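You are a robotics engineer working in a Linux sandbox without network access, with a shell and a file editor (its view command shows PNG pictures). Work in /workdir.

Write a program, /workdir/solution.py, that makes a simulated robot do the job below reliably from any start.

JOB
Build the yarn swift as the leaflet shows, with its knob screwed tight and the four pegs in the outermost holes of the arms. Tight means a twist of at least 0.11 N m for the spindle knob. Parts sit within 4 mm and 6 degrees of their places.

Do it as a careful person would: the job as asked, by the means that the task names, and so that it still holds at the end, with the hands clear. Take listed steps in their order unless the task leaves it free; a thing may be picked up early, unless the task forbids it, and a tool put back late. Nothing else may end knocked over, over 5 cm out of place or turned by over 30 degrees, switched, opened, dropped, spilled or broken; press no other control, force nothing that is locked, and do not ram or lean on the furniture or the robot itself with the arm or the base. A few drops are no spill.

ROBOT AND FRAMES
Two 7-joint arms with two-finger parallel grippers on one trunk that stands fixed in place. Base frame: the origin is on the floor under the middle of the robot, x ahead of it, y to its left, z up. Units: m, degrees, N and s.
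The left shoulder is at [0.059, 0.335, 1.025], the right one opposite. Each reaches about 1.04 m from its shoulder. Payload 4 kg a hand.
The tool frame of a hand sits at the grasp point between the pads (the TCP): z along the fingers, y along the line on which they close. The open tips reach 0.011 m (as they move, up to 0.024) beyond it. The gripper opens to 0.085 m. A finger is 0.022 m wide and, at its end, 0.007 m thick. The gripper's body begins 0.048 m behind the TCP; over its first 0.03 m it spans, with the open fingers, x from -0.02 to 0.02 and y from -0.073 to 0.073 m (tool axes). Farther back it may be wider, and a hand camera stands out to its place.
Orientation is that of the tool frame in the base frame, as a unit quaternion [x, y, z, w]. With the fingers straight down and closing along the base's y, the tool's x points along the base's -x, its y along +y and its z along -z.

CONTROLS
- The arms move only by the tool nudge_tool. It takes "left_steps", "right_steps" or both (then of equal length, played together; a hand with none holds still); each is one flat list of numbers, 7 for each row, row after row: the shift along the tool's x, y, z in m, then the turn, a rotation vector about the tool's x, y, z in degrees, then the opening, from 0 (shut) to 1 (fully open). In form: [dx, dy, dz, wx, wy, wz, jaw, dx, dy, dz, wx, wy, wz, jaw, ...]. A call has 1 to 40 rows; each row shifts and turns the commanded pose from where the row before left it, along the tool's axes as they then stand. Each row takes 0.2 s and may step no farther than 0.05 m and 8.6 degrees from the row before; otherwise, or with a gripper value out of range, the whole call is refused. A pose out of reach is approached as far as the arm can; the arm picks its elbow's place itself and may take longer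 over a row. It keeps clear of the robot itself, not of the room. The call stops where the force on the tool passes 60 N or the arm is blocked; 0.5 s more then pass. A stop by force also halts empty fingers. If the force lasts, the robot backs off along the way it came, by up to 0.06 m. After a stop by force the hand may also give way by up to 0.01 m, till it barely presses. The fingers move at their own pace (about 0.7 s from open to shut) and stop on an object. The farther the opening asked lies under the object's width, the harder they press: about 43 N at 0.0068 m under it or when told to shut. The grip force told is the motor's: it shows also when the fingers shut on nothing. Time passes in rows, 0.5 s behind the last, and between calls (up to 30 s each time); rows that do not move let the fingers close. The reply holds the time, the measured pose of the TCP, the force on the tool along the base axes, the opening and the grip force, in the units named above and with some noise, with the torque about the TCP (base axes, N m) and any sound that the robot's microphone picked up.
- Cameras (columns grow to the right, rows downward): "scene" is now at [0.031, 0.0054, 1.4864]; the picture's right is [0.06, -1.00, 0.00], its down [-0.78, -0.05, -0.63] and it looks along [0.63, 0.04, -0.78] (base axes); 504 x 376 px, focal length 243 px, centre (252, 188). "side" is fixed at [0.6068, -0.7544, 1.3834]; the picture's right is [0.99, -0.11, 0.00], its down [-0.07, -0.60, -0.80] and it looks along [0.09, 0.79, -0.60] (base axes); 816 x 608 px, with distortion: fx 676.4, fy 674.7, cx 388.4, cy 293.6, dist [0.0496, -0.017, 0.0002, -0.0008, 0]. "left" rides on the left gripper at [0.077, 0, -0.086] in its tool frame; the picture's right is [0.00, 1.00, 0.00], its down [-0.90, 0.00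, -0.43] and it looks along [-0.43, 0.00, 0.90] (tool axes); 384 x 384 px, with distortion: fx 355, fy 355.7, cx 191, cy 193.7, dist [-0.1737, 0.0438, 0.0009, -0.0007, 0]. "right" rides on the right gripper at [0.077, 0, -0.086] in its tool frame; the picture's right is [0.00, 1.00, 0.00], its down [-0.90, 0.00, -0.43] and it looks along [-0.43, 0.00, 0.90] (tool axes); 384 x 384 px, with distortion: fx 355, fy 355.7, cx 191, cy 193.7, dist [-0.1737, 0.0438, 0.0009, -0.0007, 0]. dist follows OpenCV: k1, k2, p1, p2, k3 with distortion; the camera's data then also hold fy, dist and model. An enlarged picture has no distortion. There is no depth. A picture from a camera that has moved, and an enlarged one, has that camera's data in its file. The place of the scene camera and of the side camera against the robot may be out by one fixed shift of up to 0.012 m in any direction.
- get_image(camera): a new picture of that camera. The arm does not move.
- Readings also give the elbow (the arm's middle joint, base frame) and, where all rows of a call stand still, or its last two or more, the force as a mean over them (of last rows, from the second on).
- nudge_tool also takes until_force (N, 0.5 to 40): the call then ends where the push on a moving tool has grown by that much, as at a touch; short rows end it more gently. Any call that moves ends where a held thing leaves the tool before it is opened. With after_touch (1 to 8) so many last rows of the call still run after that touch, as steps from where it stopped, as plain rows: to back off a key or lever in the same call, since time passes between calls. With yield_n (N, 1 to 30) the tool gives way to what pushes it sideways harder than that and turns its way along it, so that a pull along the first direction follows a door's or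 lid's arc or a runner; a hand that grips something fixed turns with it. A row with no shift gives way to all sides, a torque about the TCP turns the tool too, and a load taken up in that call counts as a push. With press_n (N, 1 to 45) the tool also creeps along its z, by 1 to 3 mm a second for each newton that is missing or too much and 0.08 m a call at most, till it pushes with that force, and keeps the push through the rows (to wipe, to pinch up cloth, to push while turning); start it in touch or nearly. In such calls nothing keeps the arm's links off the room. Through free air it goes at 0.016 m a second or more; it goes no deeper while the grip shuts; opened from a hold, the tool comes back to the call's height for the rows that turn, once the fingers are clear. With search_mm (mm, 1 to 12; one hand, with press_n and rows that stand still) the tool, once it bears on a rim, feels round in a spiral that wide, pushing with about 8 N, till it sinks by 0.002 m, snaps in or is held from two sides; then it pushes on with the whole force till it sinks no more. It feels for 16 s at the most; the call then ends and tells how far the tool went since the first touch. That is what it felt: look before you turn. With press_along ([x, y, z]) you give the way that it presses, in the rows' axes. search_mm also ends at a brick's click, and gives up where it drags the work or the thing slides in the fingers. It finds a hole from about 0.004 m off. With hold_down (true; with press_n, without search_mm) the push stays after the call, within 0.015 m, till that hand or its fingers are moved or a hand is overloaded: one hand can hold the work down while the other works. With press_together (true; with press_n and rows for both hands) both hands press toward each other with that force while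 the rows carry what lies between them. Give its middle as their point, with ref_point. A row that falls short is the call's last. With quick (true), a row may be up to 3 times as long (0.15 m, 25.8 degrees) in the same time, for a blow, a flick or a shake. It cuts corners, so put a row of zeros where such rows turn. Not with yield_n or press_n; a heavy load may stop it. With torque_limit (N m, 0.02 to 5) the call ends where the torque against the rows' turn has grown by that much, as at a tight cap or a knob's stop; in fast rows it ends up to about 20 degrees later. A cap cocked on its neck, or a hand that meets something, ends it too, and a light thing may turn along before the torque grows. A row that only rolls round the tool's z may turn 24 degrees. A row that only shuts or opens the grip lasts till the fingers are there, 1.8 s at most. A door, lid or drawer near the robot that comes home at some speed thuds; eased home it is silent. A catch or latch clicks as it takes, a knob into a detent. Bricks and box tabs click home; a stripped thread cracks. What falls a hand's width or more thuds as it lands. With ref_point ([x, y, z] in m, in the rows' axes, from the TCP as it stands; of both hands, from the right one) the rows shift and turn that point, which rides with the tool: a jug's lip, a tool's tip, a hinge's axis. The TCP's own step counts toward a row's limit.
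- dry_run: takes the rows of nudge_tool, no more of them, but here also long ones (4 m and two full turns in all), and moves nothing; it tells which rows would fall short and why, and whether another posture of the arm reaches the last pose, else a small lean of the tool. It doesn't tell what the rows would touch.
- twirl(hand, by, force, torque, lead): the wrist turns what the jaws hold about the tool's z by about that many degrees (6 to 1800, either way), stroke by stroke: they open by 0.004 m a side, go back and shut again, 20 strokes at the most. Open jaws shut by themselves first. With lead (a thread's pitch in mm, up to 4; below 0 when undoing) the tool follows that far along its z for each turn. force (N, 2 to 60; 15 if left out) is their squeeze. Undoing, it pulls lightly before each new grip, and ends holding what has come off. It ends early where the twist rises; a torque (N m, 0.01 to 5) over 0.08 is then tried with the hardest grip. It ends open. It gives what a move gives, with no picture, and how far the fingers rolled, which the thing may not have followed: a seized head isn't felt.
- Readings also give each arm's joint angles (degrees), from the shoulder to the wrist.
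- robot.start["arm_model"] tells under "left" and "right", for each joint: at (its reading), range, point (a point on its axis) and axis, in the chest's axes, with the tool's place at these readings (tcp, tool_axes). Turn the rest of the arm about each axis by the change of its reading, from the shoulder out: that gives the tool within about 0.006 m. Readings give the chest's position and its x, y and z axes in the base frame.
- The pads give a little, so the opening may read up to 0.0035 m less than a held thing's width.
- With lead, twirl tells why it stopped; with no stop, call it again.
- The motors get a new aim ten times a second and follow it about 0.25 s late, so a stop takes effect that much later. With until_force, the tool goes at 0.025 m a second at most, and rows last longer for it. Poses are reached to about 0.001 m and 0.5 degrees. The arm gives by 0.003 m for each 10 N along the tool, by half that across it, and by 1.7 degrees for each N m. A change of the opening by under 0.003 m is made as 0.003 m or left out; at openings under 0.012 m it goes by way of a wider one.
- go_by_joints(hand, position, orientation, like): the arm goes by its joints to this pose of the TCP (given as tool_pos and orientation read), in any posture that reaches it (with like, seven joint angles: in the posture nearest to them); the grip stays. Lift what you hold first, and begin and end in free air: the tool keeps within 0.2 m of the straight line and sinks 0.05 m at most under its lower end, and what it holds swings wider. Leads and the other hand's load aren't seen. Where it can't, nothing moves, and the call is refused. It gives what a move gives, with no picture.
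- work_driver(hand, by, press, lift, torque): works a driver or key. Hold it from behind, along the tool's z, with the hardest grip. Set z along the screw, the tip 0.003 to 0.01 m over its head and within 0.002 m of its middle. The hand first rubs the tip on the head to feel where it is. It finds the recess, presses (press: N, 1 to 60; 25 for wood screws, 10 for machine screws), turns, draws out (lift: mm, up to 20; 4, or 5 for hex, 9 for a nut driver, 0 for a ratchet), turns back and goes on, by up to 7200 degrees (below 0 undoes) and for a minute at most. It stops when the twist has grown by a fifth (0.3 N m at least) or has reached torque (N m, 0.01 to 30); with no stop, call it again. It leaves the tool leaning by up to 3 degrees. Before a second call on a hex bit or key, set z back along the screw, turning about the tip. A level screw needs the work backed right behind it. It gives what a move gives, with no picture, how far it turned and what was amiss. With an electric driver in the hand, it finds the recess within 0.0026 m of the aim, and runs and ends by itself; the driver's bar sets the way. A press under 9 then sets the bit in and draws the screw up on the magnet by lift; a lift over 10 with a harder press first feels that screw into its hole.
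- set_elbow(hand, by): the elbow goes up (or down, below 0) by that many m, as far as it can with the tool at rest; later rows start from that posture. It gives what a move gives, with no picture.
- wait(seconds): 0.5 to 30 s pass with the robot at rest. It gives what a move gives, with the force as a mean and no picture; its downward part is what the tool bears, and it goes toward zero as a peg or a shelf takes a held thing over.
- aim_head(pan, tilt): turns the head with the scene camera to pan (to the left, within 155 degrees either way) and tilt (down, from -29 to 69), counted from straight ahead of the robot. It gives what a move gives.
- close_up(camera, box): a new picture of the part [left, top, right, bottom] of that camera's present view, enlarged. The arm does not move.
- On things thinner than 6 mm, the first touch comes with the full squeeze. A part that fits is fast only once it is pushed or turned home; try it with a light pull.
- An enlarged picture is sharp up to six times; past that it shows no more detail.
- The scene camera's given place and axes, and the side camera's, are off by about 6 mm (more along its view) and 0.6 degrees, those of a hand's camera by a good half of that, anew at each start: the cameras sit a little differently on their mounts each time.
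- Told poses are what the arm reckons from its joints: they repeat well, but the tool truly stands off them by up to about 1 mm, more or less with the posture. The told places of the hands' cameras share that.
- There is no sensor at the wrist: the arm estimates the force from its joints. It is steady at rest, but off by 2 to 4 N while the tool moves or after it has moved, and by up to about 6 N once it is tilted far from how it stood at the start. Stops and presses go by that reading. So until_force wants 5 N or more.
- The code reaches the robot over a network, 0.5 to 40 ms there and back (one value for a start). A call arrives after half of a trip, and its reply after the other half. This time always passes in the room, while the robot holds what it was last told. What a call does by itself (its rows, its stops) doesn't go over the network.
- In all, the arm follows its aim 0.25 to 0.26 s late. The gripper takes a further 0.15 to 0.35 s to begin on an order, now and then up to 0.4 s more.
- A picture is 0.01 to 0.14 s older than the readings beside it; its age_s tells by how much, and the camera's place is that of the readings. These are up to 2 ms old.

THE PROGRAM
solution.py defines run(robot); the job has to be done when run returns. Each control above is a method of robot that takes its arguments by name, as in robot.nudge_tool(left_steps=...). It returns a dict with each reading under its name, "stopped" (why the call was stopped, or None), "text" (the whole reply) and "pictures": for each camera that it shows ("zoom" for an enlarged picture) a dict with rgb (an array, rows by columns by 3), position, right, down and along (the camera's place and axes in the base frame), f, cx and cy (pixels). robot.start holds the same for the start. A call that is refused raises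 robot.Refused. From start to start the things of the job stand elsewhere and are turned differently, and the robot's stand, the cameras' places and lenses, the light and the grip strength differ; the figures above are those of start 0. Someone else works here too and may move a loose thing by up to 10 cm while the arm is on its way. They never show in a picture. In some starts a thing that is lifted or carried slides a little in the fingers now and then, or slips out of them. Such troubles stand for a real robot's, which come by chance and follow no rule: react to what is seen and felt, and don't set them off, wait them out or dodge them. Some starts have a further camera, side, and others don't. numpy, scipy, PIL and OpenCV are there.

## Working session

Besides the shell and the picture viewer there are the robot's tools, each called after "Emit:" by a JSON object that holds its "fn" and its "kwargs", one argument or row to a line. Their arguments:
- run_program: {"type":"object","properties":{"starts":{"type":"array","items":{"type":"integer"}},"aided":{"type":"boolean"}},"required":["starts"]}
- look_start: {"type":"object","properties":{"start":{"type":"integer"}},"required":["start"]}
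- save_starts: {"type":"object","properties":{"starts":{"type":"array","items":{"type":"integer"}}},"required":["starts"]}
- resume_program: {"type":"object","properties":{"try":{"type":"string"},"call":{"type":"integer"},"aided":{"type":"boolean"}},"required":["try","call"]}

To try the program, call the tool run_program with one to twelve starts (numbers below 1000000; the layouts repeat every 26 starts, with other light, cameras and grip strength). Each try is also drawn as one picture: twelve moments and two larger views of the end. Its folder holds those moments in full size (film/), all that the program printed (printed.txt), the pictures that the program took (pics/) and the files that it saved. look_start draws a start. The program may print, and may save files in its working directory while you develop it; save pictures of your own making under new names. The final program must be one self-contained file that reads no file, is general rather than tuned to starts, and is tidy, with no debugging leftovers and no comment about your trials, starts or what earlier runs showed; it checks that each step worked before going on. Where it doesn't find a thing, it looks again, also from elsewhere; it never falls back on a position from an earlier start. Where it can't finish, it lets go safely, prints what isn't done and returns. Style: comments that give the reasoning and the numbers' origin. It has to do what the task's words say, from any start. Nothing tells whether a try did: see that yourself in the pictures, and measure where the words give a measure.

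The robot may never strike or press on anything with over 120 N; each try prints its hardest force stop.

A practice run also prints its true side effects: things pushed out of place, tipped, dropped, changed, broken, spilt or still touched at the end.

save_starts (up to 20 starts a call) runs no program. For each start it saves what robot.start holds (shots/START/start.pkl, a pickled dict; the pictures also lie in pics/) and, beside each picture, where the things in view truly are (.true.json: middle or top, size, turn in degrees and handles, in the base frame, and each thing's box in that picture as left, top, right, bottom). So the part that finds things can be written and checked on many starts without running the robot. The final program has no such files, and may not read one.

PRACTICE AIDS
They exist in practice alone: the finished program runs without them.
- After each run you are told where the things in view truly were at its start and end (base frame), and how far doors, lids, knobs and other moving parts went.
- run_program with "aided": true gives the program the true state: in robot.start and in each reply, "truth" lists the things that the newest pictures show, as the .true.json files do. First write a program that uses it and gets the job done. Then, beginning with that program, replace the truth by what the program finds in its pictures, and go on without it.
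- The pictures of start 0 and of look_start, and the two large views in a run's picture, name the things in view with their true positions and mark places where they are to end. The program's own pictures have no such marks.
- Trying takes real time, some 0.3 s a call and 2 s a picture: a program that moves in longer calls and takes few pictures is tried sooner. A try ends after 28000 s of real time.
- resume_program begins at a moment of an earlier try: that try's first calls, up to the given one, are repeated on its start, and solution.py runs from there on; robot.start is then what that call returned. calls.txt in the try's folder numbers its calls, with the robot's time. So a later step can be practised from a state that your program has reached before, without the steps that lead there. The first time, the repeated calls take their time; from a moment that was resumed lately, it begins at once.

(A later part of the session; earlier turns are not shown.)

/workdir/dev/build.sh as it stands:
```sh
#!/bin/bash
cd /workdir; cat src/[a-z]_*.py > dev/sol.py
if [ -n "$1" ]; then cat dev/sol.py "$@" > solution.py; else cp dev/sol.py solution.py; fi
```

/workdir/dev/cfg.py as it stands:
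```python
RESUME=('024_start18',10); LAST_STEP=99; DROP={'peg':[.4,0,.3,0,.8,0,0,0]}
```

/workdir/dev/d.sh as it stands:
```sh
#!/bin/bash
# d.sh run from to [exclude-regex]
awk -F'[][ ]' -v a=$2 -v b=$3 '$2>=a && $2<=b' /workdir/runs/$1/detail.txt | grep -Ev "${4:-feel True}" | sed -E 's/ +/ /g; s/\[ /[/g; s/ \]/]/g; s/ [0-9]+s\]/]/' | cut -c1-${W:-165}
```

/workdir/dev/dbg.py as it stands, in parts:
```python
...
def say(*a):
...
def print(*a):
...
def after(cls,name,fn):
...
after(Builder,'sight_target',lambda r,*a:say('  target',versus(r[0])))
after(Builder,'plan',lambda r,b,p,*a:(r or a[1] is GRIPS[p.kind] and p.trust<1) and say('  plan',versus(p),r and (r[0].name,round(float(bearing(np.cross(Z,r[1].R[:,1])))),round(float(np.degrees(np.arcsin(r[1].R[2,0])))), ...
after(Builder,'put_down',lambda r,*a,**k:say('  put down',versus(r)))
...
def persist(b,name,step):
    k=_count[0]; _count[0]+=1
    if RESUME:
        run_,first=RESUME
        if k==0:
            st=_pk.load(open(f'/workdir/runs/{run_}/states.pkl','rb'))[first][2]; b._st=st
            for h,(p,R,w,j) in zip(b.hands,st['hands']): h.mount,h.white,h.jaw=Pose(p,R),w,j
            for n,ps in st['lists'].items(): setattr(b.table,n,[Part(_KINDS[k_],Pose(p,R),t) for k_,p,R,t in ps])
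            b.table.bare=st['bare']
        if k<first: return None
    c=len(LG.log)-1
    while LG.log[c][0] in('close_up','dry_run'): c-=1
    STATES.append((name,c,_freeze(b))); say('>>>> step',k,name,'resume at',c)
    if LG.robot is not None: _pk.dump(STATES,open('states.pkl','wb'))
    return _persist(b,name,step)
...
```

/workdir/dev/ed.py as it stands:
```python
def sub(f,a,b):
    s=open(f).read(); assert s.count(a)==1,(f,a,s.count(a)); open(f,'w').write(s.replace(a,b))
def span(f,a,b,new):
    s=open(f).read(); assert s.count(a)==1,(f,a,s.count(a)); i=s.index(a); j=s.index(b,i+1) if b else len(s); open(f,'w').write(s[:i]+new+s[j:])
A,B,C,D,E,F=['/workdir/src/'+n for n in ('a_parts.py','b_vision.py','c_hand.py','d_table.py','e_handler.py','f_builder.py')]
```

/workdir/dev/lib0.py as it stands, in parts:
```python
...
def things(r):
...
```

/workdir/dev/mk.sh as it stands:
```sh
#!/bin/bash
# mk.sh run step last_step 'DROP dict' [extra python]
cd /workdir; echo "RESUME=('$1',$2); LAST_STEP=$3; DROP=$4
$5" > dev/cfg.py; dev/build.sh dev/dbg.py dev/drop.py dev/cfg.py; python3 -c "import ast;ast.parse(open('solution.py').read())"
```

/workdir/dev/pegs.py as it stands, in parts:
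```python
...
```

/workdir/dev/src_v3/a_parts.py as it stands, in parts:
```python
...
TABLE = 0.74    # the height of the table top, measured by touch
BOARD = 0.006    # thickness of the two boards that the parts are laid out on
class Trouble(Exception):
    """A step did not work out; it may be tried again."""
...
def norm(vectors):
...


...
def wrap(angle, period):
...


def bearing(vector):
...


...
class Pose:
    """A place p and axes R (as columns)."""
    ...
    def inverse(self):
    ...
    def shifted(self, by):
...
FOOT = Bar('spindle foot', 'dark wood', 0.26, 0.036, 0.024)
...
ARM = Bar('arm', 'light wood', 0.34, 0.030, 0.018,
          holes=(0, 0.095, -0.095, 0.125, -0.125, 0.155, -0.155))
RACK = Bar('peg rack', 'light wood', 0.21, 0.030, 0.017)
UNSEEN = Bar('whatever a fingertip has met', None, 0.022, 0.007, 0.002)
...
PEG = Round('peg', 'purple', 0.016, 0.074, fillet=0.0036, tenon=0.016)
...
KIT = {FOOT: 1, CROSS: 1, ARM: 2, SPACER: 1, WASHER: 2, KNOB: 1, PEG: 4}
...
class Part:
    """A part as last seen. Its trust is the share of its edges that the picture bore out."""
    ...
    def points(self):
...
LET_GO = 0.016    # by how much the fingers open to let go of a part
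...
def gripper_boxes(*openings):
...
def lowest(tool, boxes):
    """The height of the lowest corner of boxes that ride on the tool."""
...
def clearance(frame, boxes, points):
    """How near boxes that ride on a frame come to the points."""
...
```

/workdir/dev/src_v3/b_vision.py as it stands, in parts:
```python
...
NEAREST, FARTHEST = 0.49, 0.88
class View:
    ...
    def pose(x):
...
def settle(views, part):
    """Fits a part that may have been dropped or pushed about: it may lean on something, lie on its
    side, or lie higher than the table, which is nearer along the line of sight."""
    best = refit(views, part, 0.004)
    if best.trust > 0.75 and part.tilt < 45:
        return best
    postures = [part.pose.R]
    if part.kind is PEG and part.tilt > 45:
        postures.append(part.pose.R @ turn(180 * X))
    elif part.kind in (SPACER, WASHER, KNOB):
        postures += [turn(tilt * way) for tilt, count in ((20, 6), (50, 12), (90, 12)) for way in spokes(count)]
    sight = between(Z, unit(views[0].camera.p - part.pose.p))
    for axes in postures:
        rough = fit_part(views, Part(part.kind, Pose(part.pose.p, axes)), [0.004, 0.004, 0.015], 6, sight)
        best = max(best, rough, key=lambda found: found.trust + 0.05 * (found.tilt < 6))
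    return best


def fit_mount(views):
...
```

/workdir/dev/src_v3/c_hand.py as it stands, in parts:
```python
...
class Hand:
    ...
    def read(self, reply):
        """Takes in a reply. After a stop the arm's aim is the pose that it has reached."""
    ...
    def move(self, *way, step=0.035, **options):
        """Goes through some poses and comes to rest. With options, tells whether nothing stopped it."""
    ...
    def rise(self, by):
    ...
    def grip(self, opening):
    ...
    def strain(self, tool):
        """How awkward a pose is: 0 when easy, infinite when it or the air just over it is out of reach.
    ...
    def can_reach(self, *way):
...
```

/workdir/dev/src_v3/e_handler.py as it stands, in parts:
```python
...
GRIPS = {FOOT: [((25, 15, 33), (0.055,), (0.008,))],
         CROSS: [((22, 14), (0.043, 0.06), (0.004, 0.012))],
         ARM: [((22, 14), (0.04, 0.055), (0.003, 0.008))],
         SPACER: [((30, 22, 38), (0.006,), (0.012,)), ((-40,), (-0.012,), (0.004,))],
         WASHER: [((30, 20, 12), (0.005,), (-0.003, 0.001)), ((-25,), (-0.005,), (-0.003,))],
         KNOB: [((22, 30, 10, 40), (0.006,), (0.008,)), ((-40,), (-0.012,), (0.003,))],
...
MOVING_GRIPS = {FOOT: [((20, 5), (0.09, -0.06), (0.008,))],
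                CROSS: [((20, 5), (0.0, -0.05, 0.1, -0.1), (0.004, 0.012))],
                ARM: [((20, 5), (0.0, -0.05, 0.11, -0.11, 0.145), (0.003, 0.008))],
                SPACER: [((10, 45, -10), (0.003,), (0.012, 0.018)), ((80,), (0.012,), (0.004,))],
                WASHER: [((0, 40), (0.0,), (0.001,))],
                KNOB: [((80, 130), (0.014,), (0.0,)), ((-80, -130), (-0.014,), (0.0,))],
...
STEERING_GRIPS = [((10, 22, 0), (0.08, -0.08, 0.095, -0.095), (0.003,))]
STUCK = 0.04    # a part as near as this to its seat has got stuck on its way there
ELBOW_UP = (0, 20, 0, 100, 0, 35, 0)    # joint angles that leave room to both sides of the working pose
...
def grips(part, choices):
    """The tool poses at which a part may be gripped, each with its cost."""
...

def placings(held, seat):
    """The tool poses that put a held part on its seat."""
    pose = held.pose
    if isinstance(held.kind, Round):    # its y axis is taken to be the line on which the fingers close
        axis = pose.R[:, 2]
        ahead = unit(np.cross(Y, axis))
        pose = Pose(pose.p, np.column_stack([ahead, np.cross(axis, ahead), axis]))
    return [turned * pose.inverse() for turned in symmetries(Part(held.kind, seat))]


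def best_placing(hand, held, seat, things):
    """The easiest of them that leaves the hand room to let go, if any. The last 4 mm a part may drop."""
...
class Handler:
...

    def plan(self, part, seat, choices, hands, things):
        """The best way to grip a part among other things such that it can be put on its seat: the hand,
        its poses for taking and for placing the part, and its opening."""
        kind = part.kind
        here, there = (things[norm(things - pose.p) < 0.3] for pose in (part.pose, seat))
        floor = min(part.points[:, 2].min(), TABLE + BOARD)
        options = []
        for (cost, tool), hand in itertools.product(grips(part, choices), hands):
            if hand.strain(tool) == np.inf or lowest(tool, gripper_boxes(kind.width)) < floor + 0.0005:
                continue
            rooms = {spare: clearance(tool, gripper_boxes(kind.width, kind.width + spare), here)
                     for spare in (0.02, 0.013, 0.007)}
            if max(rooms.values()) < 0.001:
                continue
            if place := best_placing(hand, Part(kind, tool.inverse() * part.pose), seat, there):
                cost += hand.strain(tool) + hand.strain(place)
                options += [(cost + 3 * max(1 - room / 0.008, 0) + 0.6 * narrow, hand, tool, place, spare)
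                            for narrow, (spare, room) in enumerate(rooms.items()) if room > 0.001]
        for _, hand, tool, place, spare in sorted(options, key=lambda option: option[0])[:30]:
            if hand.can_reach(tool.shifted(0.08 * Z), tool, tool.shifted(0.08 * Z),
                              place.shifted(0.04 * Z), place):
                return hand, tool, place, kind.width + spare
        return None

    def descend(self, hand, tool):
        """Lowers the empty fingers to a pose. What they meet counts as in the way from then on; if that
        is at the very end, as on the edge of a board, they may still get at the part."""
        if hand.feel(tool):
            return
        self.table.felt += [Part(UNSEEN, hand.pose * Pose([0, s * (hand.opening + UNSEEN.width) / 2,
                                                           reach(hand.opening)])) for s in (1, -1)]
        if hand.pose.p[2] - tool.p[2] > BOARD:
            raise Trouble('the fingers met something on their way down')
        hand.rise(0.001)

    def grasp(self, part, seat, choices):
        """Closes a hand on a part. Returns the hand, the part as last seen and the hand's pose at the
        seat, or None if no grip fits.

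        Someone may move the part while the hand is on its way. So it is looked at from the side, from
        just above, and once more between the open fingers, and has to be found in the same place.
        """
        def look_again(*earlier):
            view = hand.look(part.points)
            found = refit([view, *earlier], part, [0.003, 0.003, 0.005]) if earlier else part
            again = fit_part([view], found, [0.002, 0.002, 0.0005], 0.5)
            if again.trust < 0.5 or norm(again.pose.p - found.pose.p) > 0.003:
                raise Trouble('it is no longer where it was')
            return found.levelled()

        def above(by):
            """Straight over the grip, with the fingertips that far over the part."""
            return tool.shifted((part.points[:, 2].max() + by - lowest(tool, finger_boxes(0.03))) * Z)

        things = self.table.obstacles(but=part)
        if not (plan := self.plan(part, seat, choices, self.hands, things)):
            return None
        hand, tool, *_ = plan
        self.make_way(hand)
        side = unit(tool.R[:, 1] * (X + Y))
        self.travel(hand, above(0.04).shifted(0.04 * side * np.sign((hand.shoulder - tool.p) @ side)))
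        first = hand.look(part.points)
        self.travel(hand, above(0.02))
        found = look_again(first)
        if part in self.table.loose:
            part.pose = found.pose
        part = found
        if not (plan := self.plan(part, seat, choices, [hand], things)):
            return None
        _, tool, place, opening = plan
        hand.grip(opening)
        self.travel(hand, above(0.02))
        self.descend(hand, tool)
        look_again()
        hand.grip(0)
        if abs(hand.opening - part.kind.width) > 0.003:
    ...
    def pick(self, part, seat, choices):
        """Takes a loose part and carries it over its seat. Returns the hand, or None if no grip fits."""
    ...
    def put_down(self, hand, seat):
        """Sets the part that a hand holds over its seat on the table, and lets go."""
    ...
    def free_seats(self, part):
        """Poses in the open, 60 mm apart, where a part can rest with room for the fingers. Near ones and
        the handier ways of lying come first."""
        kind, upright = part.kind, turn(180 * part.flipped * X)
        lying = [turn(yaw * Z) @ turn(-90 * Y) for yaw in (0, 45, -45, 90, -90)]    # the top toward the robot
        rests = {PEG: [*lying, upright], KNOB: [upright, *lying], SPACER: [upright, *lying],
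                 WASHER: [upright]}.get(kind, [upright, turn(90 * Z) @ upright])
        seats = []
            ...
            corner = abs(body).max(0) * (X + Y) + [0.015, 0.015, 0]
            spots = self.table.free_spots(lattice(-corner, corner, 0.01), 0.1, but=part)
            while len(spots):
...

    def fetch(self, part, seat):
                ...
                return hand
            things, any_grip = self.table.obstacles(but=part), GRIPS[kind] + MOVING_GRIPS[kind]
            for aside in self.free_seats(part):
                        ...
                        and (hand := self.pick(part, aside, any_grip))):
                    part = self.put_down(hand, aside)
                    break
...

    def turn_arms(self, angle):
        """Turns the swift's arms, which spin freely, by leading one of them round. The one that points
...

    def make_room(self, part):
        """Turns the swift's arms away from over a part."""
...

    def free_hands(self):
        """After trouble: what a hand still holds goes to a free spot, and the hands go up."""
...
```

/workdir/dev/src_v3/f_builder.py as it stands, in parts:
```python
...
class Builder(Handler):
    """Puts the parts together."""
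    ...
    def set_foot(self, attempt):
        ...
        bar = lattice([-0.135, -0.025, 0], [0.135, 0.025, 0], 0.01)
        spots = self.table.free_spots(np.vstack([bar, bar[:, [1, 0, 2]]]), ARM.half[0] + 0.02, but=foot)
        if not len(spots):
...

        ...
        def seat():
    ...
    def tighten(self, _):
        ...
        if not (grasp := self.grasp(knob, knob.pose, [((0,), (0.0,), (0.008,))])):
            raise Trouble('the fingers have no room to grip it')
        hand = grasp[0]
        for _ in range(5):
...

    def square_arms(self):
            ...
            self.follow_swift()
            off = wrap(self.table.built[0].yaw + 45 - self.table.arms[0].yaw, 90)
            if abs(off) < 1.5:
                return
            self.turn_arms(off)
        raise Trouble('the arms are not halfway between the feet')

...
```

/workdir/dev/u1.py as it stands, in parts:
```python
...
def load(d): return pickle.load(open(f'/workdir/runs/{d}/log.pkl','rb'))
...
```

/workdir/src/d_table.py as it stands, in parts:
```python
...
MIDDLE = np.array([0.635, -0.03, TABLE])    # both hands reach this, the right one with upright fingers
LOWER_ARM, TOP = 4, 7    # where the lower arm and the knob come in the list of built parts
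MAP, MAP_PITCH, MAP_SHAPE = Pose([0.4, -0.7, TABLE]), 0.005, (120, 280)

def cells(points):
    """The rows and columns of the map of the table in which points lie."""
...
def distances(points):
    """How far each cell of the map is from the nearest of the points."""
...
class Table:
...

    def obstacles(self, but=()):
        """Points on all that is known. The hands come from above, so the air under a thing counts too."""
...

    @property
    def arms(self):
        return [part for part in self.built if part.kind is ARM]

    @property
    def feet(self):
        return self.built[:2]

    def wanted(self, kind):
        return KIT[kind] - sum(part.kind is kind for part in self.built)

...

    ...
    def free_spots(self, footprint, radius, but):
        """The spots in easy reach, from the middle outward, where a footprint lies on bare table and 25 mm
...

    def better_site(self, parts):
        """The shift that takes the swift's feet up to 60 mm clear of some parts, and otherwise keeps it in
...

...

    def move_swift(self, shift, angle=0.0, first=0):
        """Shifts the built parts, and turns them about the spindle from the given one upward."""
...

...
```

```bash
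cd /workdir; PYTHONPATH=dev python3 - <<'E'
from ed import *
sub(D,"MAP, MAP_PITCH, MAP_SHAPE = ","SWEEP = ARM.half[0] + 0.02    # the radius that the turning arms need\nMAP, MAP_PITCH, MAP_SHAPE = ")
# handler
sub(E,"""STUCK = 0.04""","""# Grips for sliding the swift by the end of a foot, between two arms.
SLIDING_GRIPS = [((25, 35, 12), (0.115,), (0.006,))]
STUCK = 0.04""")
span(E,"    def plan(self","    def descend(",'''    def plan(self, part, seat, takings, things):
        """The best of the takings after which the part can be put on its seat: the hand, its poses for taking
        and for placing the part, and its opening."""
        near, options = things[norm(things - seat.p) < 0.3], []
        for cost, hand, tool, opening in takings:
            if place := best_placing(hand, Part(part.kind, tool.inverse() * part.pose), seat, near):
                options.append((cost + hand.strain(place), hand, tool, place, opening))
        for _, hand, tool, place, opening in sorted(options, key=lambda option: option[0])[:30]:
            if hand.can_reach(tool.shifted(0.08 * Z), tool, tool.shifted(0.08 * Z),
                              place.shifted(0.04 * Z), place):
                return hand, tool, place, opening
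        return None

''')
sub(E,"def placings(held, seat):",'''def takings(part, choices, hands, things):
    """Those of them that a hand can reach and has room for, as (cost, hand, tool pose, opening). The wider
    the fingers can open and the more room they leave, the better."""
    width, near = part.kind.width, things[norm(things - part.pose.p) < 0.3]
    floor = min(part.points[:, 2].min(), TABLE + BOARD)
    found = []
    for (cost, tool), hand in itertools.product(grips(part, choices), hands):
        if hand.strain(tool) < np.inf and lowest(tool, gripper_boxes(width)) > floor + 0.0005:
            rooms = {spare: clearance(tool, gripper_boxes(width, width + spare), near) for spare in (0.02, 0.013, 0.007)}
            costs = [(3 * max(1 - room / 0.008, 0) + 0.6 * narrow, spare)
                     for narrow, (spare, room) in enumerate(rooms.items()) if room > 0.001]
            if costs:
                found.append((cost + hand.strain(tool) + min(costs)[0], hand, tool, width + min(costs)[1]))
    return found


def placings(held, seat):''')
sub(E,"def grasp(self, part, seat, choices):","def grasp(self, part, seat, choices, ghosts=()):")
sub(E,"""        seat, or None if no grip fits.

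""","""        seat, or None if no grip fits among the things on the table and the further points ghosts.

""")
sub(E,"""        things = self.table.obstacles(but=part)
        if not (plan := self.plan(part, seat, choices, self.hands, things)):""","""        things = np.vstack([self.table.obstacles(but=[part]), *ghosts])
        if not (plan := self.plan(part, seat, takings(part, choices, self.hands, things), things)):""")
sub(E,"self.plan(part, seat, choices, [hand], things)","self.plan(part, seat, takings(part, choices, [hand], things), things)")
sub(E,"0.1, but=part)","0.1, but=[part])")
span(E,"            things, any_grip =","                    part = self.put_down(hand, aside)",'''            things, any_grip = self.table.obstacles(but=[part]), GRIPS[kind] + MOVING_GRIPS[kind]
            here = takings(part, any_grip, self.hands, things)
            for aside in self.free_seats(part) if here else ():
                moved = Part(kind, aside)
                if (self.plan(part, aside, here, things)
                        and self.plan(moved, seat, takings(moved, GRIPS[kind], self.hands, things), things)
                        and (hand := self.pick(part, aside, any_grip))):
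''')
span(E,"    def make_room(self","    def free_hands",'''    def slide_swift(self, shift):
        """Slides the swift over the table by the end of a foot. For that the arms have to stand between the feet."""
        table = self.table
        if table.arms and abs(table.skew) > 10:
            self.turn_arms(-table.skew)
        passing = [table.obstacles(but=table.built) - share * shift for share in (0.5, 1)]
        for foot in table.feet:
            if grasp := self.grasp(foot, foot.pose, SLIDING_GRIPS, passing):
                hand = grasp[0]
                table.move_swift(shift)
                hand.move(hand.aim.shifted(shift), step=0.004)
                hand.grip(FOOT.width + LET_GO)
                hand.rise(0.05)
                return
        raise Trouble('the fingers have no room to slide the swift')

    def make_room(self, part):
        """Slides the swift's feet away from a part, or else turns its arms away from over it."""
        table = self.table
        if not table.built:
            return
        shift, way = table.better_site([part]), part.pose.p - table.built[0].pose.p
        if norm(shift) > 0.02:
            self.slide_swift(shift)
        elif table.arms and norm(way[:2]) < SWEEP + 0.06:
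            gap = 180 / len(table.arms)
            self.turn_arms(wrap(bearing(way) + gap / 2 - table.arms[0].yaw, gap))

''')
sub(D,"""    def wanted(self""",'''    @property
    def skew(self):
        """How far the arms are turned from where the leaflet shows them, halfway between the feet."""
        return wrap(self.arms[0].yaw - self.built[0].yaw - 45, 90)

    def wanted(self''')
sub(F,"""            off = wrap(self.table.built[0].yaw + 45 - self.table.arms[0].yaw, 90)
            if abs(off) < 1.5:
                return
            self.turn_arms(off)
""","""            if abs(self.table.skew) < 1.5:
                return
            self.turn_arms(-self.table.skew)
""")
sub(F,"ARM.half[0] + 0.02, but=foot)","SWEEP, but=[foot])")
sub(F,"""            raise Trouble('the fingers have no room to grip it')
        hand = grasp[0]""","""            self.slide_swift(self.table.better_site([]))
            raise Trouble('it was out of reach')
        hand = grasp[0]""")
sub(B,"""        best = max(best, rough, key=lambda found: found.trust + 0.05 * (found.tilt < 6))
    return best
""","""        best = max(best, rough, key=lambda found: found.trust + 0.05 * (found.tilt < 6))
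    sunk = max(TABLE - best.points[:, 2].min(), 0)    # depth is what one picture tells worst
    return Part(part.kind, best.pose.shifted(sight[:, 2] * sunk / sight[2, 2]), best.trust)
""")
s=open('dev/dbg.py').read()
s=s.replace("(r or a[1] is GRIPS[p.kind] and p.trust<1) and","(r or p.trust<1 and not a[1]) and")
s=s.replace("run_,first=RESUME\n","run_,first=RESUME[:2]\n").replace("'rb'))[first][2]; b._st=st","'rb'))[RESUME[-1]][2]; b._st=st")
s+="after(Builder,'slide_swift',lambda r,b,a:say('  slid swift',a*1000))\n"
open('dev/dbg.py','w').write(s)
E
dev/build.sh; cat dev/u1.py; sed -n '548,553p;855,860p' runs/027_start18/calls.txt
```

```text
import sys; sys.path.insert(0,'/workdir/dev')
from sol import *
import pickle
np.set_printoptions(precision=2,suppress=True,linewidth=170)
def load(d): return pickle.load(open(f'/workdir/runs/{d}/log.pkl','rb'))
def view_at(log,c,mount=None):
    n,kw,r=log[c]; h=kw['camera']; p=dict(r['pictures']['zoom']); p['rgb']=cv2.imdecode(p['rgb'],1)
    k=c
    while h+'_tool_pos' not in log[k][2]: k-=1
    q=log[k][2]; pose=Pose(q[h+'_tool_pos'],Rotation.from_quat(q[h+'_orientation']).as_matrix())
    return View(p,pose,mount or CAMERA,q[h+'_opening'])
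if __name__=='__main__':
    log=load('020_start0')
    print(log[0][2]['arm_model']['left']['range'], log[0][2]['arm_model']['right']['range'])
    # pad/finger brightness across full pictures
    for d in('020_start0','020_start6'):
        log=load(d); out=[]
        for c,(n,kw,r) in enumerate(log):
            if n=='close_up' and kw['box']==[0,0,384,384] and kw['camera']=='right':
                v=view_at(log,c); v.mask(None); r_,g,b=np.log(v.rgb+4).transpose(2,0,1); t=np.dstack([g,r_-g,b-g])
                out.append((c,round(float(v.camera.p[2]),2),np.median(t[v.free&(g>np.median(g[v.free]))],0)))
        for o in out[::3]: print(*o,end=' | ')
        print()
    log=load('020_start0'); print([l for l in open('/workdir/runs/020_start0/detail.txt') if 'mount' in l])
def truth(log,c,name):
    t=log[c][2]['truth']; t=t['things'] if isinstance(t,dict) else t
    return [(x['centre'],x['yaw'],x['tilt']) for x in t if name in x['name']]
548 875.7 s nudge_tool
549 875.7 s close_up
550 877.9 s nudge_tool
551 879.6 s nudge_tool
552 880.3 s go_by_joints
553 882.2 s nudge_tool
855 1295.6 s nudge_tool
856 1296.3 s go_by_joints
857 1298.5 s nudge_tool
858 1298.5 s close_up
859 1298.5 s close_up
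860 1302.5 s nudge_tool
```

```bash
cd /workdir/dev; cat > u6.py <<'E'
from u1 import *
import time
class Fake:
    Refused=ValueError
    def __init__(s,st): s.start=st
    def dry_run(s,**k): return {'text':'every row is in reach'}
KINDS={k.name:k for k in (*KIT,RACK,UNSEEN)}
def state(run,i):
    log=load(run); b=Builder(Fake(log[0][2])); st=pickle.load(open(f'/workdir/runs/{run}/states.pkl','rb'))[i][2]
    for n,ps in st['lists'].items(): setattr(b.table,n,[Part(KINDS[k],Pose(p,R),t) for k,p,R,t in ps])
    b.table.bare=st['bare']; return b
def desc(t): return (t[1].name,round(float(bearing(np.cross(Z,t[2].R[:,1])))),round(float(np.degrees(np.arcsin(t[2].R[2,0])))),round(t[3],3))
if __name__=='__main__':
    b=state('027_start18',3); T=b.table
    print([(p.kind.name,p.pose.p*1000,p.tilt) for p in T.loose],T.skew)
    for p in T.loose:
        t=time.process_time(); print(T.better_site([p])*1000,time.process_time()-t)
    p=T.loose[0]; sh=T.better_site([p]); T.move_swift(0*Z,-T.skew,LOWER_ARM)
    passing=[T.obstacles(but=T.built)-s*sh for s in(.5,1)]
    for f in T.feet: print([desc(t) for t in takings(f,SLIDING_GRIPS,b.hands,np.vstack([T.obstacles([f]),*passing]))])
    T.move_swift(sh)
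    for a in range(0,90,15):
        print(a,[len(takings(p,GRIPS[PEG]+MOVING_GRIPS[PEG],b.hands,T.obstacles([p]))) for p in T.loose],T.better_site([p])*1000); T.move_swift(0*Z,15,LOWER_ARM)
E
python3 u6.py
```

```text
[('peg', array([676.37, -92.73, 747.26]), np.float64(89.9999999999427)), ('peg', array([580.94, -54.89, 758.79]), np.float64(89.99999999994272))] 34.013978462139406
[0. 0. 0.] 0.008680025999999952
[101.62  38.65   0.  ] 0.007598357
[('right', 89, 25, 0.049), ('left', -91, 25, 0.056), ('right', 89, 35, 0.056), ('left', -91, 35, 0.056), ('right', 89, 12, 0.043), ('left', -91, 12, 0.056)]
[]
0 [0, 0] [0. 0. 0.]
15 [0, 0] [0. 0. 0.]
30 [0, 0] [0. 0. 0.]
45 [0, 0] [0. 0. 0.]
60 [0, 0] [0. 0. 0.]
75 [0, 0] [0. 0. 0.]
```

```bash
cd /workdir; PYTHONPATH=dev python3 - <<'E'
from ed import *
span(D,"    def better_site(self","    def move_swift",'''    def better_site(self, first=None):
        """The shift that takes the swift's feet up to 60 mm clear of the loose parts round them, above all
        of the given one, and otherwise keeps the swift in the middle."""
        def merit(shift):
            way = np.linspace(0.25, 1, 4)[:, None, None] * shift
            gaps = [away[cells((part.points - way).reshape(-1, 3))].mean() * (3 if part is first else 1)
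                    for part in near]
            return sum(gaps) - 0.2 * norm(hub + shift - MIDDLE)

        hub = self.built[0].pose.p * (X + Y) + TABLE * Z
        near = [part for part in self.loose if norm(part.pose.p - hub) < SWEEP]
        soles = np.vstack([foot.points[foot.points[:, 2] < TABLE + 0.003][::3] for foot in self.feet])
        away = distances(soles).clip(0, 0.06)
        # A foot may stand out over the table's near edge.
        shifts = self.free_spots(soles[soles[:, 0] > hub[0] - 0.06] - hub, SWEEP, self.built + near) - hub
        return max([0 * Z, *shifts[norm(shifts) < 0.11]], key=merit)

''')
sub(D,"soles = np.vstack([foot.points[foot.points[:, 2] < TABLE + 0.003][::3] for foot in self.feet])","soles = np.vstack([foot.points for foot in self.feet])")
sub(D,"soles[soles[:, 0] > hub[0] - 0.06] - hub,","soles[soles[:, 0] > hub[0] - 0.06][::7] - hub,")
sub(E,"table.better_site([part])","table.better_site(part)")
sub(F,"better_site([])","better_site()")
E
dev/build.sh; cd dev; sed -i 's/better_site(\[p\])/better_site(p)/g' u6.py; python3 u6.py
```

```text
[('peg', array([676.37, -92.73, 747.26]), np.float64(89.9999999999427)), ('peg', array([580.94, -54.89, 758.79]), np.float64(89.99999999994272))] 34.013978462139406
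[-88.38  63.65   0.  ] 0.22425035300000007
[56.62 93.65  0.  ] 0.22307435399999997
[('left', -91, 25, 0.056), ('left', -91, 35, 0.056), ('right', 89, 12, 0.056), ('left', -91, 12, 0.056)]
[]
0 [0, 0] [  0. -15.   0.]
15 [6, 0] [  0. -15.   0.]
30 [14, 4] [  0. -15.   0.]
45 [15, 6] [  0. -15.   0.]
60 [11, 0] [  0. -15.   0.]
75 [0, 0] [  0. -15.   0.]
```

```bash
cd /workdir; PYTHONPATH=dev python3 - <<'E'
from ed import *
sub(D,"return sum(gaps) - 0.2 * norm(hub + shift - MIDDLE)","return sum(gaps) - 0.5 * norm(hub + shift - MIDDLE)")
sub(D,"if norm(part.pose.p - hub) < SWEEP]","if norm(part.pose.p - hub) < SWEEP or part is first]")
sub(D,"""        # A foot may stand out over the table's near edge.
""","""        # A foot may stand out over the table's near edge, as long as the hub keeps 80 mm from it.
""")
sub(D,"shifts[norm(shifts) < 0.11]]","shifts[(norm(shifts) < 0.11) & (hub[0] + shifts[:, 0] > NEAREST + 0.09)]]")
span(E,"    def make_room(self","    def free_hands",'''    def make_room(self, part):
        """Turns the swift's arms away from over a part; if they are away, slides its feet away as well."""
        if arms := self.table.arms:
            way, gap = part.pose.p - arms[0].pose.p, 180 / len(arms)
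            angle = wrap(bearing(way) + gap / 2 - arms[0].yaw, gap)
            if norm(way[:2]) < SWEEP + 0.06 and abs(angle) > 8:
                self.turn_arms(angle)
                return
        if self.table.built and norm(shift := self.table.better_site(part)) > 0.01:
            self.slide_swift(shift)

''')
E
dev/build.sh; (cd dev; python3 u6.py); dev/mk.sh 027_start18 10,3 99 "{}"
```

```text
[('peg', array([676.37, -92.73, 747.26]), np.float64(89.9999999999427)), ('peg', array([580.94, -54.89, 758.79]), np.float64(89.99999999994272))] 34.013978462139406
[-48.38  48.65   0.  ] 0.205343341
[61.62 88.65  0.  ] 0.195635514
[('right', 89, 25, 0.049), ('left', -91, 25, 0.056), ('right', 89, 35, 0.056), ('left', -91, 35, 0.056), ('right', 89, 12, 0.043), ('left', -91, 12, 0.056)]
[]
0 [0, 0] [ 20. -10.   0.]
15 [4, 0] [ 20. -10.   0.]
30 [12, 0] [ 20. -10.   0.]
45 [15, 0] [ 20. -10.   0.]
60 [0, 0] [ 20. -10.   0.]
75 [0, 0] [ 20. -10.   0.]
```

Emit:
{"fn": "resume_program", "kwargs": {
  "try": "027_start18",
  "call": 857,
  "aided": true
}}

```text
start 18: the program ran to its end; ended at 2465 s after 956 calls; force stops 0; side effects: ys peg3 on the floor; ys peg4 on the floor; picture: runs/028_start18/film.png
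truly, at the start (base frame, m): spindle foot middle [0.712, 0.071, 0.789], turned -179.0 degrees; cross foot middle [0.713, 0.227, 0.758], turned -178.0 degrees; spindle spacer middle [0.566, -0.342, 0.759], turned -78.0 degrees; nylon washer middle [0.735, -0.335, 0.757], turned -90.0 degrees; nylon washer middle [0.795, -0.335, 0.757], turned -90.0 degrees; swift arm middle [0.705, 0.3, 0.755], turned 0.0 degrees; swift arm middle [0.705, 0.366, 0.755], turned 0.0 degrees; yarn peg middle [0.615, -0.255, 0.792], turned -90.0 degrees; yarn peg middle [0.672, -0.255, 0.792], turned -90.0 degrees; yarn peg middle [0.729, -0.255, 0.792], turned -90.0 degrees; yarn peg middle [0.786, -0.255, 0.792], turned -90.0 degrees; spindle knob middle [0.684, -0.343, 0.757], turned 73.0 degrees; arm board middle [0.705, 0.3, 0.743], turned -90.0 degrees
truly, at the end (base frame, m): spindle foot middle [0.698, 0.02, 0.789], turned -90.0 degrees; cross foot middle [0.698, 0.021, 0.752], turned -180.0 degrees; spindle spacer middle [0.699, 0.021, 0.779], turned -71.0 degrees; nylon washer middle [0.699, 0.02, 0.821], turned 79.0 degrees; swift arm middle [0.699, 0.021, 0.809], turned 158.0 degrees; swift arm middle [0.699, 0.02, 0.809], turned -112.0 degrees; yarn peg middle [0.532, -0.052, 0.748], turned -87.0 degrees; yarn peg middle [0.554, 0.078, 0.848], turned -33.0 degrees; yarn peg middle [0.348, -0.151, 0.008], turned 125.0 degrees; yarn peg middle [0.22, 0.419, 0.008], turned 8.0 degrees; spindle knob middle [0.698, 0.02, 0.836], turned 76.0 degrees; arm board middle [0.705, 0.3, 0.743], turned -90.0 degrees; peg board middle [0.7, -0.295, 0.751], turned -90.0 degrees
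[165] peg: it is no longer where it was
[207] peg: it is no longer where it was
[258] peg: the fingers had no room to grip it
[290]   fetch peg [669.5 -99.6 748.9] tilt 90.0 q 0.81 | err [-1.5  6.4 -7.1] tilt 90 yaw 88
[308] sound thud
[311] peg: the fingers had no room to grip it
[343]   fetch peg [573.  -63.  755.4] tilt 90.0 q 0.80 | err [ 6.  -0.  -0.6] tilt 90 yaw -7
[362] peg: the fingers had no room to grip it
[390]   fetch peg [670.1 -99.1 747.9] tilt 90.0 q 0.87 | err [-0.9  6.9 -8.1] tilt 90 yaw 89
[430] peg: the fingers had no room to grip it
[503]   fetch peg [670.4 -98.7 743.6] tilt 90.0 q 0.74 | err [ -0.6   7.3 -12.4] tilt 90 yaw 88
[524] peg: the fingers had no room to grip it
[554]   fetch peg [670.2 -98.4 752.9] tilt 90.0 q 0.84 | err [-0.8  7.6 -3.1] tilt 90 yaw 88
[626] peg: it is not on its seat
[676] peg: the fingers had no room to grip it
[694]   fetch peg [539.6 -50.8 754.2] tilt 90.0 q 0.85 | err [ 7.6  1.2 -1.8] tilt 90 yaw 3
[713] peg: the fingers had no room to grip it
[731]   fetch peg [539.5 -50.9 754.1] tilt 90.0 q 0.92 | err [ 7.5  1.1 -1.9] tilt 90 yaw 3
[805] peg: the fingers had no room to grip it
[827]   fetch peg [538.9 -50.9 752.4] tilt 90.0 q 0.93 | err [ 6.9  1.1 -3.6] tilt 90 yaw 3
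[884] peg: the fingers had no room to grip it
[897] peg: the right hand fell short of its aim
[905] peg: the right hand fell short of its aim
[913] peg: the right hand fell short of its aim
[921] peg: the right hand fell short of its aim
[929] peg: the right hand fell short of its aim
[937] peg: the right hand fell short of its aim
[945] peg: the right hand fell short of its aim
[953] peg: the right hand fell short of its aim
[953] Gave up at: peg. Not built in: 2 x peg.
calls 957 clock 2465.2 cpu 65
```

```bash
cd /workdir; dev/d.sh 028_start18 0 345 "feel True|stock" | head -60; python3 dev/pegs.py 028_start18 0 960 | cut -c1-200 | head -30
```

```text
[0] >>>> step 10 last look resume at 0
[8] swift spindle foot [630.1 -36.4 752.6] tilt 0.0 q 1.00 yaw 86.9 | err [-1.9 0.6 0.6] tilt 0 yaw -93.0 arm [630.1 -36.4 809.6] tilt 0.0 q 1.00 yaw 145.8 | err [-0
[9] dry: left hand would fall short: row 1, 2, 3, 4, 5 (row 1: the arm would meet the other arm; short by 0.04 m and 4.
[10] plan arm [630.1 -36.4 809.6] tilt 0.0 q 1.00 yaw 145.8 | err [-0.9 -0.4 0.6] tilt 0 yaw 56.0 ('right', -34, 10, 0.05, '->', -34, 10)
[19] plan arm [631.1 -36.5 809.7] tilt 0.0 q 0.59 yaw 145.7 | err [0.1 -0.5 0.7] tilt 0 yaw 56.0 ('right', -34, 10, 0.05, '->', -34, 10)
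[27] turned arms -13.9
[30] swift spindle foot [629.9 -37.2 752.6] tilt 0.0 q 1.00 yaw 86.8 | err [-2.1 -0.2 0.6] tilt 0 yaw -93.0 arm [629.9 -37.2 809.6] tilt 0.0 q 1.00 yaw 131.7 | err [
[42] inspect peg [531.8 79.3 857.] tilt 1.4 q 0.00 | err [-34.2 143.3 101.] tilt 90
[42] == confirm peg False
[49] inspect peg [741.7 66.5 856.1] tilt 1.0 q 0.00 | err [70.7 172.5 100.1] tilt 90
[49] == confirm peg False
[49] >>>> step 11 peg resume at 47
[92] dry: left hand would fall short: row 1, 2, 3, 4 (row 1: the arm would meet the other arm; short by 0.178 m and 1.0 
[93] plan peg [515.6 -141. 854.8] tilt 0.0 q 1.00 | err [-1.4 0. -1.2] tilt 0 ('right', 0, 22, 0.036, '->', 0, 22)
[102] plan peg [516.5 -140.6 856.5] tilt 0.0 q 1.00 | err [-0.5 0.4 0.5] tilt 0 ('right', 0, 22, 0.036, '->', 0, 22)
[109] hold peg [515.8 -140.6 895.2] tilt 0.3 q 0.93 | err [-0.2 0.4 0.2] tilt 0 in hand [-6.49 -0.04 33.44]
[115] hold peg [491.2 57. 889.6] tilt 0.4 q 0.92 | err [-0.8 -0. 0.6] tilt 0 in hand [-6.3 -0.02 33.17]
[118] hold peg [491.3 100.7 889.9] tilt 0.2 q 0.94 | err [-0.7 -0.3 -0.1] tilt 0 in hand [-6.33 -0.02 33.22]
[118] target arm [630.7 -36.5 809.1] tilt 0.1 q 0.98 yaw 131.8 | err [-0.3 -0.5 0.1] tilt 0 yaw 42.0
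[121] lined: true peg - hole [0.72 -0.19 4.] tilt 0 | mouth err [0.1 -0.09 -0.28]
[122] rocked -0.8 mm q 0.98
[124] rocked -0.4 mm q 0.96
[126] rocked 0.3 mm q 0.99
[128] rocked -0.2 mm q 0.96
[140] inspect peg [527.4 79. 854.6] tilt 0.3 q 0.99 | err [-0.6 -0. 0.6] tilt 0
[140] == confirm peg True
[140] >>>> step 12 peg resume at 138
[149] dry: left hand would fall short: row 1, 2, 3, 4, 5 (row 1: the arm would meet the other arm; short by 0.041 m and 4
[150] dry: left hand would fall short: row 1, 2, 3, 4 (row 1: the arm would meet the other arm; short by 0.038 m and 5.0 
[151] dry: left hand would fall short: row 1, 2, 3, 4, 5 (row 1: the arm would meet the other arm; short by 0.043 m and 3
[152] dry: left hand would fall short: row 1, 2, 3, 4, 5 (row 1: the arm would meet the other arm; short by 0.031 m and 3
[153] dry: left hand would fall short: row 1, 2, 3, 4 (row 1: the arm would meet the other arm; short by 0.025 m and 3.0 
[154] dry: left hand would fall short: row 1, 2, 3, 4, 5 (row 1: the arm would meet the other arm; short by 0.034 m and 2
[155] dry: left hand would fall short: row 1, 2, 3, 4, 5 (row 1: the arm would meet the other arm; short by 0.088 m and 0
[156] dry: left hand would fall short: row 1, 2, 3, 4, 5 (row 1: the arm would meet the other arm; short by 0.061 m and 2
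[157] plan peg [564.6 -64.7 813.8] tilt 0.0 q 0.61 | err [-1.4 -0.7 57.8] tilt 90 ('right', -45, 28, 0.036, '->', 30, 28)
[165] ## peg: it is no longer where it was
[172] swift spindle foot [629.9 -37. 752.6] tilt 0.0 q 1.00 yaw 86.9 | err [-2.1 -0. 0.6] tilt 0 yaw -93.0 arm [629.9 -37. 809.6] tilt 0.0 q 1.00 yaw 131.9 | err [-1
[182] inspect peg [741.7 66.7 857.7] tilt 1.2 q 0.00 | err [70.7 172.7 101.7] tilt 90
[182] == confirm peg False
[190] plan peg [563.8 -65. 799.5] tilt 0.0 q 0.56 | err [-2.2 -1. 43.5] tilt 90 None
[191] plan peg [563.8 -65. 799.5] tilt 0.0 q 0.56 | err [-2.2 -1. 43.5] tilt 90 ('right', -30, 70, 0.023, '->', -90, -20)
[192] plan peg [563.8 -65. 799.5] tilt 0.0 q 0.56 | err [-2.2 -1. 43.5] tilt 90 ('left', -30, 70, 0.023, '->', 0, 70)
[193] dry: left hand would fall short: row 1, 2, 3, 4, 5 (row 1: the arm would meet the other arm; short by 0.264 m and 1
[194] dry: left hand would fall short: row 1, 2, 3, 4, 5 (row 1: the arm would meet the other arm; short by 0.251 m and 1
[195] plan peg [545. -290. 793.] tilt 0.0 q 1.00 | err [-126. -184. 37.] tilt 90 ('right', 0, 28, 0.036, '->', 30, 28)
[196] plan peg [563.8 -65. 799.5] tilt 0.0 q 0.56 | err [-2.2 -1. 43.5] tilt 90 ('left', -30, 70, 0.023, '->', 0, 70)
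[207] ## peg: it is no longer where it was
[219] swift spindle foot [630. -37. 752.6] tilt 0.0 q 1.00 yaw 86.9 | err [-2. 0. 0.6] tilt 0 yaw -93.0 arm [630. -37. 809.6] tilt 0.0 q 1.00 yaw 131.8 | err [-1. -1
[229] inspect peg [741.7 66.3 854.4] tilt 1.1 q 0.00 | err [70.7 172.3 98.4] tilt 90
[229] == confirm peg False
[237] plan peg [564. -64.9 796.] tilt 0.0 q 0.61 | err [-2. -0.9 40.] tilt 90 None
[238] plan arm [630. -37. 809.6] tilt 0.0 q 1.00 yaw 131.8 | err [-1. -1. 0.6] tilt 0 yaw 42.0 ('left', -48, 10, 0.05, '->', -48, 10)
[250] plan arm [631.3 -35.9 808.1] tilt 0.0 q 0.57 yaw 131.9 | err [0.3 0.1 -0.9] tilt 0 yaw 42.0 ('left', -48, 10, 0.05, '->', -48, 10)
[258] turned arms 26.1
[258] ## peg: the fingers had no room to grip it
[270] swift spindle foot [629.8 -36.4 752.6] tilt 0.0 q 1.00 yaw 86.8 | err [-2.2 0.6 0.6] tilt 0 yaw -93.0 arm [629.8 -36.4 809.6] tilt 0.0 q 1.00 yaw 158.0 | err [
[280] inspect peg [687.9 112.3 855.7] tilt 1.8 q 0.00 | err [199.9 90.3 0.7] tilt 0
[280] == confirm peg False
[290] ## fetch peg [669.5 -99.6 748.9] tilt 90.0 q 0.81 | err [-1.5 6.4 -7.1] tilt 90 yaw 88
0 [566, -64, 748]/90/y-94 [671, -106, 748]/90/y178 [546, -166, 847]/0/y-9 [220, 419, 8]/90/y8 | 30 [517, -141, 848]/0/y-23 | 109 [516, -141, 887]/0/y-23 | 114 [492, 57, 881]/0/y-23 | 117 [492, 101, 88
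```

```bash
cd /workdir; dev/d.sh 028_start18 290 660 "feel True|stock|dry:|swift spindle|q 0.00|confirm peg False" | cut -c1-150 | head -70; python3 dev/pegs.py 028_start18 590 640 | cut -c1-900
```

```text
[290] ## fetch peg [669.5 -99.6 748.9] tilt 90.0 q 0.81 | err [-1.5 6.4 -7.1] tilt 90 yaw 88
[290] plan peg [669.5 -99.6 748.9] tilt 90.0 q 0.81 | err [-1.5 6.4 -7.1] tilt 90 None
[291] plan arm [629.8 -36.4 809.6] tilt 0.0 q 1.00 yaw 158.0 | err [-2.2 -0.4 0.6] tilt 0 yaw 67.0 ('left', -22, 10, 0.05, '->', -22, 10)
[303] plan arm [632.7 -36.5 809.5] tilt 0.0 q 0.48 yaw 157.9 | err [0.7 -0.5 0.5] tilt 0 yaw 67.0 ('left', -22, 10, 0.05, '->', -22, 10)
[308] SOUND thud
[311] turned arms 9.2
[311] ## peg: the fingers had no room to grip it
[343] ## fetch peg [573. -63. 755.4] tilt 90.0 q 0.80 | err [6. -0. -0.6] tilt 90 yaw -7
[343] plan peg [573. -63. 755.4] tilt 90.0 q 0.80 | err [6. -0. -0.6] tilt 90 None
[345] plan arm [632.7 -36.5 809.6] tilt 0.0 q 1.00 yaw 167.2 | err [0.7 -1.5 0.6] tilt 0 yaw 76.0 ('right', -13, 10, 0.05, '->', -13, 10)
[354] plan arm [631.2 -34.7 809.1] tilt 0.0 q 0.63 yaw 167.2 | err [-0.8 0.3 0.1] tilt 0 yaw 76.0 ('right', -13, 10, 0.05, '->', -13, 10)
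[362] turned arms -8.2
[362] ## peg: the fingers had no room to grip it
[390] ## fetch peg [670.1 -99.1 747.9] tilt 90.0 q 0.87 | err [-0.9 6.9 -8.1] tilt 90 yaw 89
[390] plan peg [670.1 -99.1 747.9] tilt 90.0 q 0.87 | err [-0.9 6.9 -8.1] tilt 90 None
[392] plan arm [631.2 -34.7 809.6] tilt 0.0 q 1.00 yaw 159.4 | err [-0.8 0.3 0.6] tilt 180 yaw 159.0 ('right', -21, 10, 0.043, '->', -21, 10)
[401] plan arm [631. -34.3 808.2] tilt 0.0 q 0.62 yaw 159.4 | err [-1. -0.3 -0.8] tilt 0 yaw 70.0 ('right', -21, 22, 0.05, '->', -21, 22)
[409] turned arms -27.6
[410] plan spindle foot [631. -34.3 752.6] tilt 0.0 q 1.00 yaw 86.8 | err [-1. -0.3 0.6] tilt 0 yaw -92.0 ('left', -93, 25, 0.056, '->', -93, 25)
[422] plan spindle foot [632.5 -33.6 751.1] tilt 0.0 q 0.52 yaw 88.3 | err [0.5 0.4 -0.9] tilt 0 yaw -92.0 ('left', -92, 25, 0.056, '->', -93, 25)
[430] slid swift [-36.22 59.73 0.]
[430] ## peg: the fingers had no room to grip it
[503] ## fetch peg [670.4 -98.7 743.6] tilt 90.0 q 0.74 | err [-0.6 7.3 -12.4] tilt 90 yaw 88
[503] plan peg [670.4 -98.7 743.6] tilt 90.0 q 0.74 | err [-0.6 7.3 -12.4] tilt 90 None
[504] plan arm [595.9 25.3 809.6] tilt 0.0 q 1.00 yaw 132.8 | err [-1.1 0.3 0.6] tilt 0 yaw 44.0 ('left', -47, 10, 0.05, '->', -47, 10)
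[516] plan arm [596.7 24.8 808.4] tilt 0.0 q 0.66 yaw 132.8 | err [-0.3 -0.2 -0.6] tilt 0 yaw 44.0 ('left', -47, 10, 0.05, '->', -47, 10)
[524] turned arms 33.2
[524] ## peg: the fingers had no room to grip it
[554] ## fetch peg [670.2 -98.4 752.9] tilt 90.0 q 0.84 | err [-0.8 7.6 -3.1] tilt 90 yaw 88
[554] plan peg [670.2 -98.4 752.9] tilt 90.0 q 0.84 | err [-0.8 7.6 -3.1] tilt 90 None
[555] plan peg [670.2 -98.4 752.9] tilt 90.0 q 0.84 | err [-0.8 7.6 -3.1] tilt 90 ('right', -92, 0, 0.036, '->', 0, 0)
[556] plan peg [670.2 -98.4 752.9] tilt 90.0 q 0.84 | err [-0.8 7.6 -3.1] tilt 90 ('right', -92, 0, 0.036, '->', 0, 0)
[557] plan peg [670.2 -98.4 752.9] tilt 90.0 q 0.84 | err [-0.8 7.6 -3.1] tilt 90 ('right', -92, 0, 0.036, '->', 45, 0)
[558] plan peg [700. -125. 747.9] tilt 90.0 q 1.00 | err [29. -19. -8.1] tilt 90 ('right', 45, 50, 0.036, '->', -90, -40)
[559] plan peg [670.2 -98.4 752.9] tilt 90.0 q 0.84 | err [-0.8 7.6 -3.1] tilt 90 ('right', -92, 0, 0.036, '->', 45, 0)
[568] plan peg [671.2 -99. 749.9] tilt 90.0 q 0.80 | err [0.2 7. -6.1] tilt 90 ('right', -92, 0, 0.036, '->', 45, 0)
[576] hold peg [670.6 -98.5 808.9] tilt 88.7 q 0.87 | err [-0.4 7.5 -7.1] tilt 90 in hand [-6.41 0.05 20.89]
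[578] hold peg [699.5 -125.9 776.2] tilt 88.5 q 0.79 | err [-5.5 -4.9 -7.8] tilt 90 in hand [-6.62 0.03 21.46]
[582] put down peg [699.8 -124.8 749.6] tilt 90.0 q 1.00 | err [-5.2 -3.8 -34.4] tilt 90
[583] plan peg [699.8 -124.8 749.6] tilt 90.0 q 1.00 | err [-5.2 -3.8 -34.4] tilt 90 ('right', 45, 50, 0.036, '->', -90, -40)
[588] plan peg [698.6 -124.7 750.6] tilt 90.0 q 0.79 | err [-5.4 -5.7 -5.4] tilt 90 ('right', 46, 50, 0.036, '->', -90, -40)
[595] hold peg [698.3 -124.8 789.4] tilt 89.2 q 0.85 | err [-5.7 -5.8 -6.6] tilt 90 in hand [0.13 0.25 29.81]
[601] hold peg [611.6 139.5 888.9] tilt 2.8 q 0.78 | err [-0.4 -2.5 -0.1] tilt 1 in hand [0.97 0.24 29.35]
[604] hold peg [655.9 139.2 889.6] tilt 3.0 q 0.87 | err [-0.1 -1.8 0.6] tilt 1 in hand [1.03 0.19 29.31]
[604] target arm [597.2 25.5 808.5] tilt 0.3 q 0.90 yaw -104.8 | err [0.2 0.5 -0.5] tilt 0 yaw 75.0
[607] lined: true peg - hole [-0.12 2.28 4.] tilt 2 | mouth err [-0.33 0.63 0.16]
[608] rocked -0.1 mm q 0.93
[610] rocked 1.1 mm q 0.92
[612] rocked 0.4 mm q 0.91
[614] rocked 0.3 mm q 0.97
[626] ## peg: it is not on its seat
[647] inspect peg [626.8 177.4 856.1] tilt 0.1 q 1.00 | err [-0.2 0.4 0.1] tilt 0
[647] == confirm peg True
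[647] >>>> step 13 peg resume at 645
[657] plan peg [630.4 183.2 803.2] tilt 0.0 q 0.75 | err [3.4 6.2 -52.8] tilt 0 None
[659] plan arm [596.7 24.8 809.6] tilt 0.0 q 1.00 yaw 168.8 | err [-0.3 -0.2 0.6] tilt 0 yaw 79.0 ('right', -11, 10, 0.05, '->', -11, 10)
592 [532, -52, 748]/90/y-87 [704, -119, 748]/90/y-45 [348, -151, 8]/90/y125 [220, 419, 8]/90/y8 | 595 [704, -119, 788]/90/y-45 | 600 [612, 142, 881]/1/y-122 | 603 [656, 141, 881]/1/y-122 | 607 [637, 177, 867]/2/y-122 | 610 [637, 177, 860]/2/y-122 | 612 [637, 177, 857]/2/y-122 | 614 [637, 177, 854]/2/y-122 | 621 [627, 177, 848]/0/y-113 | 
```

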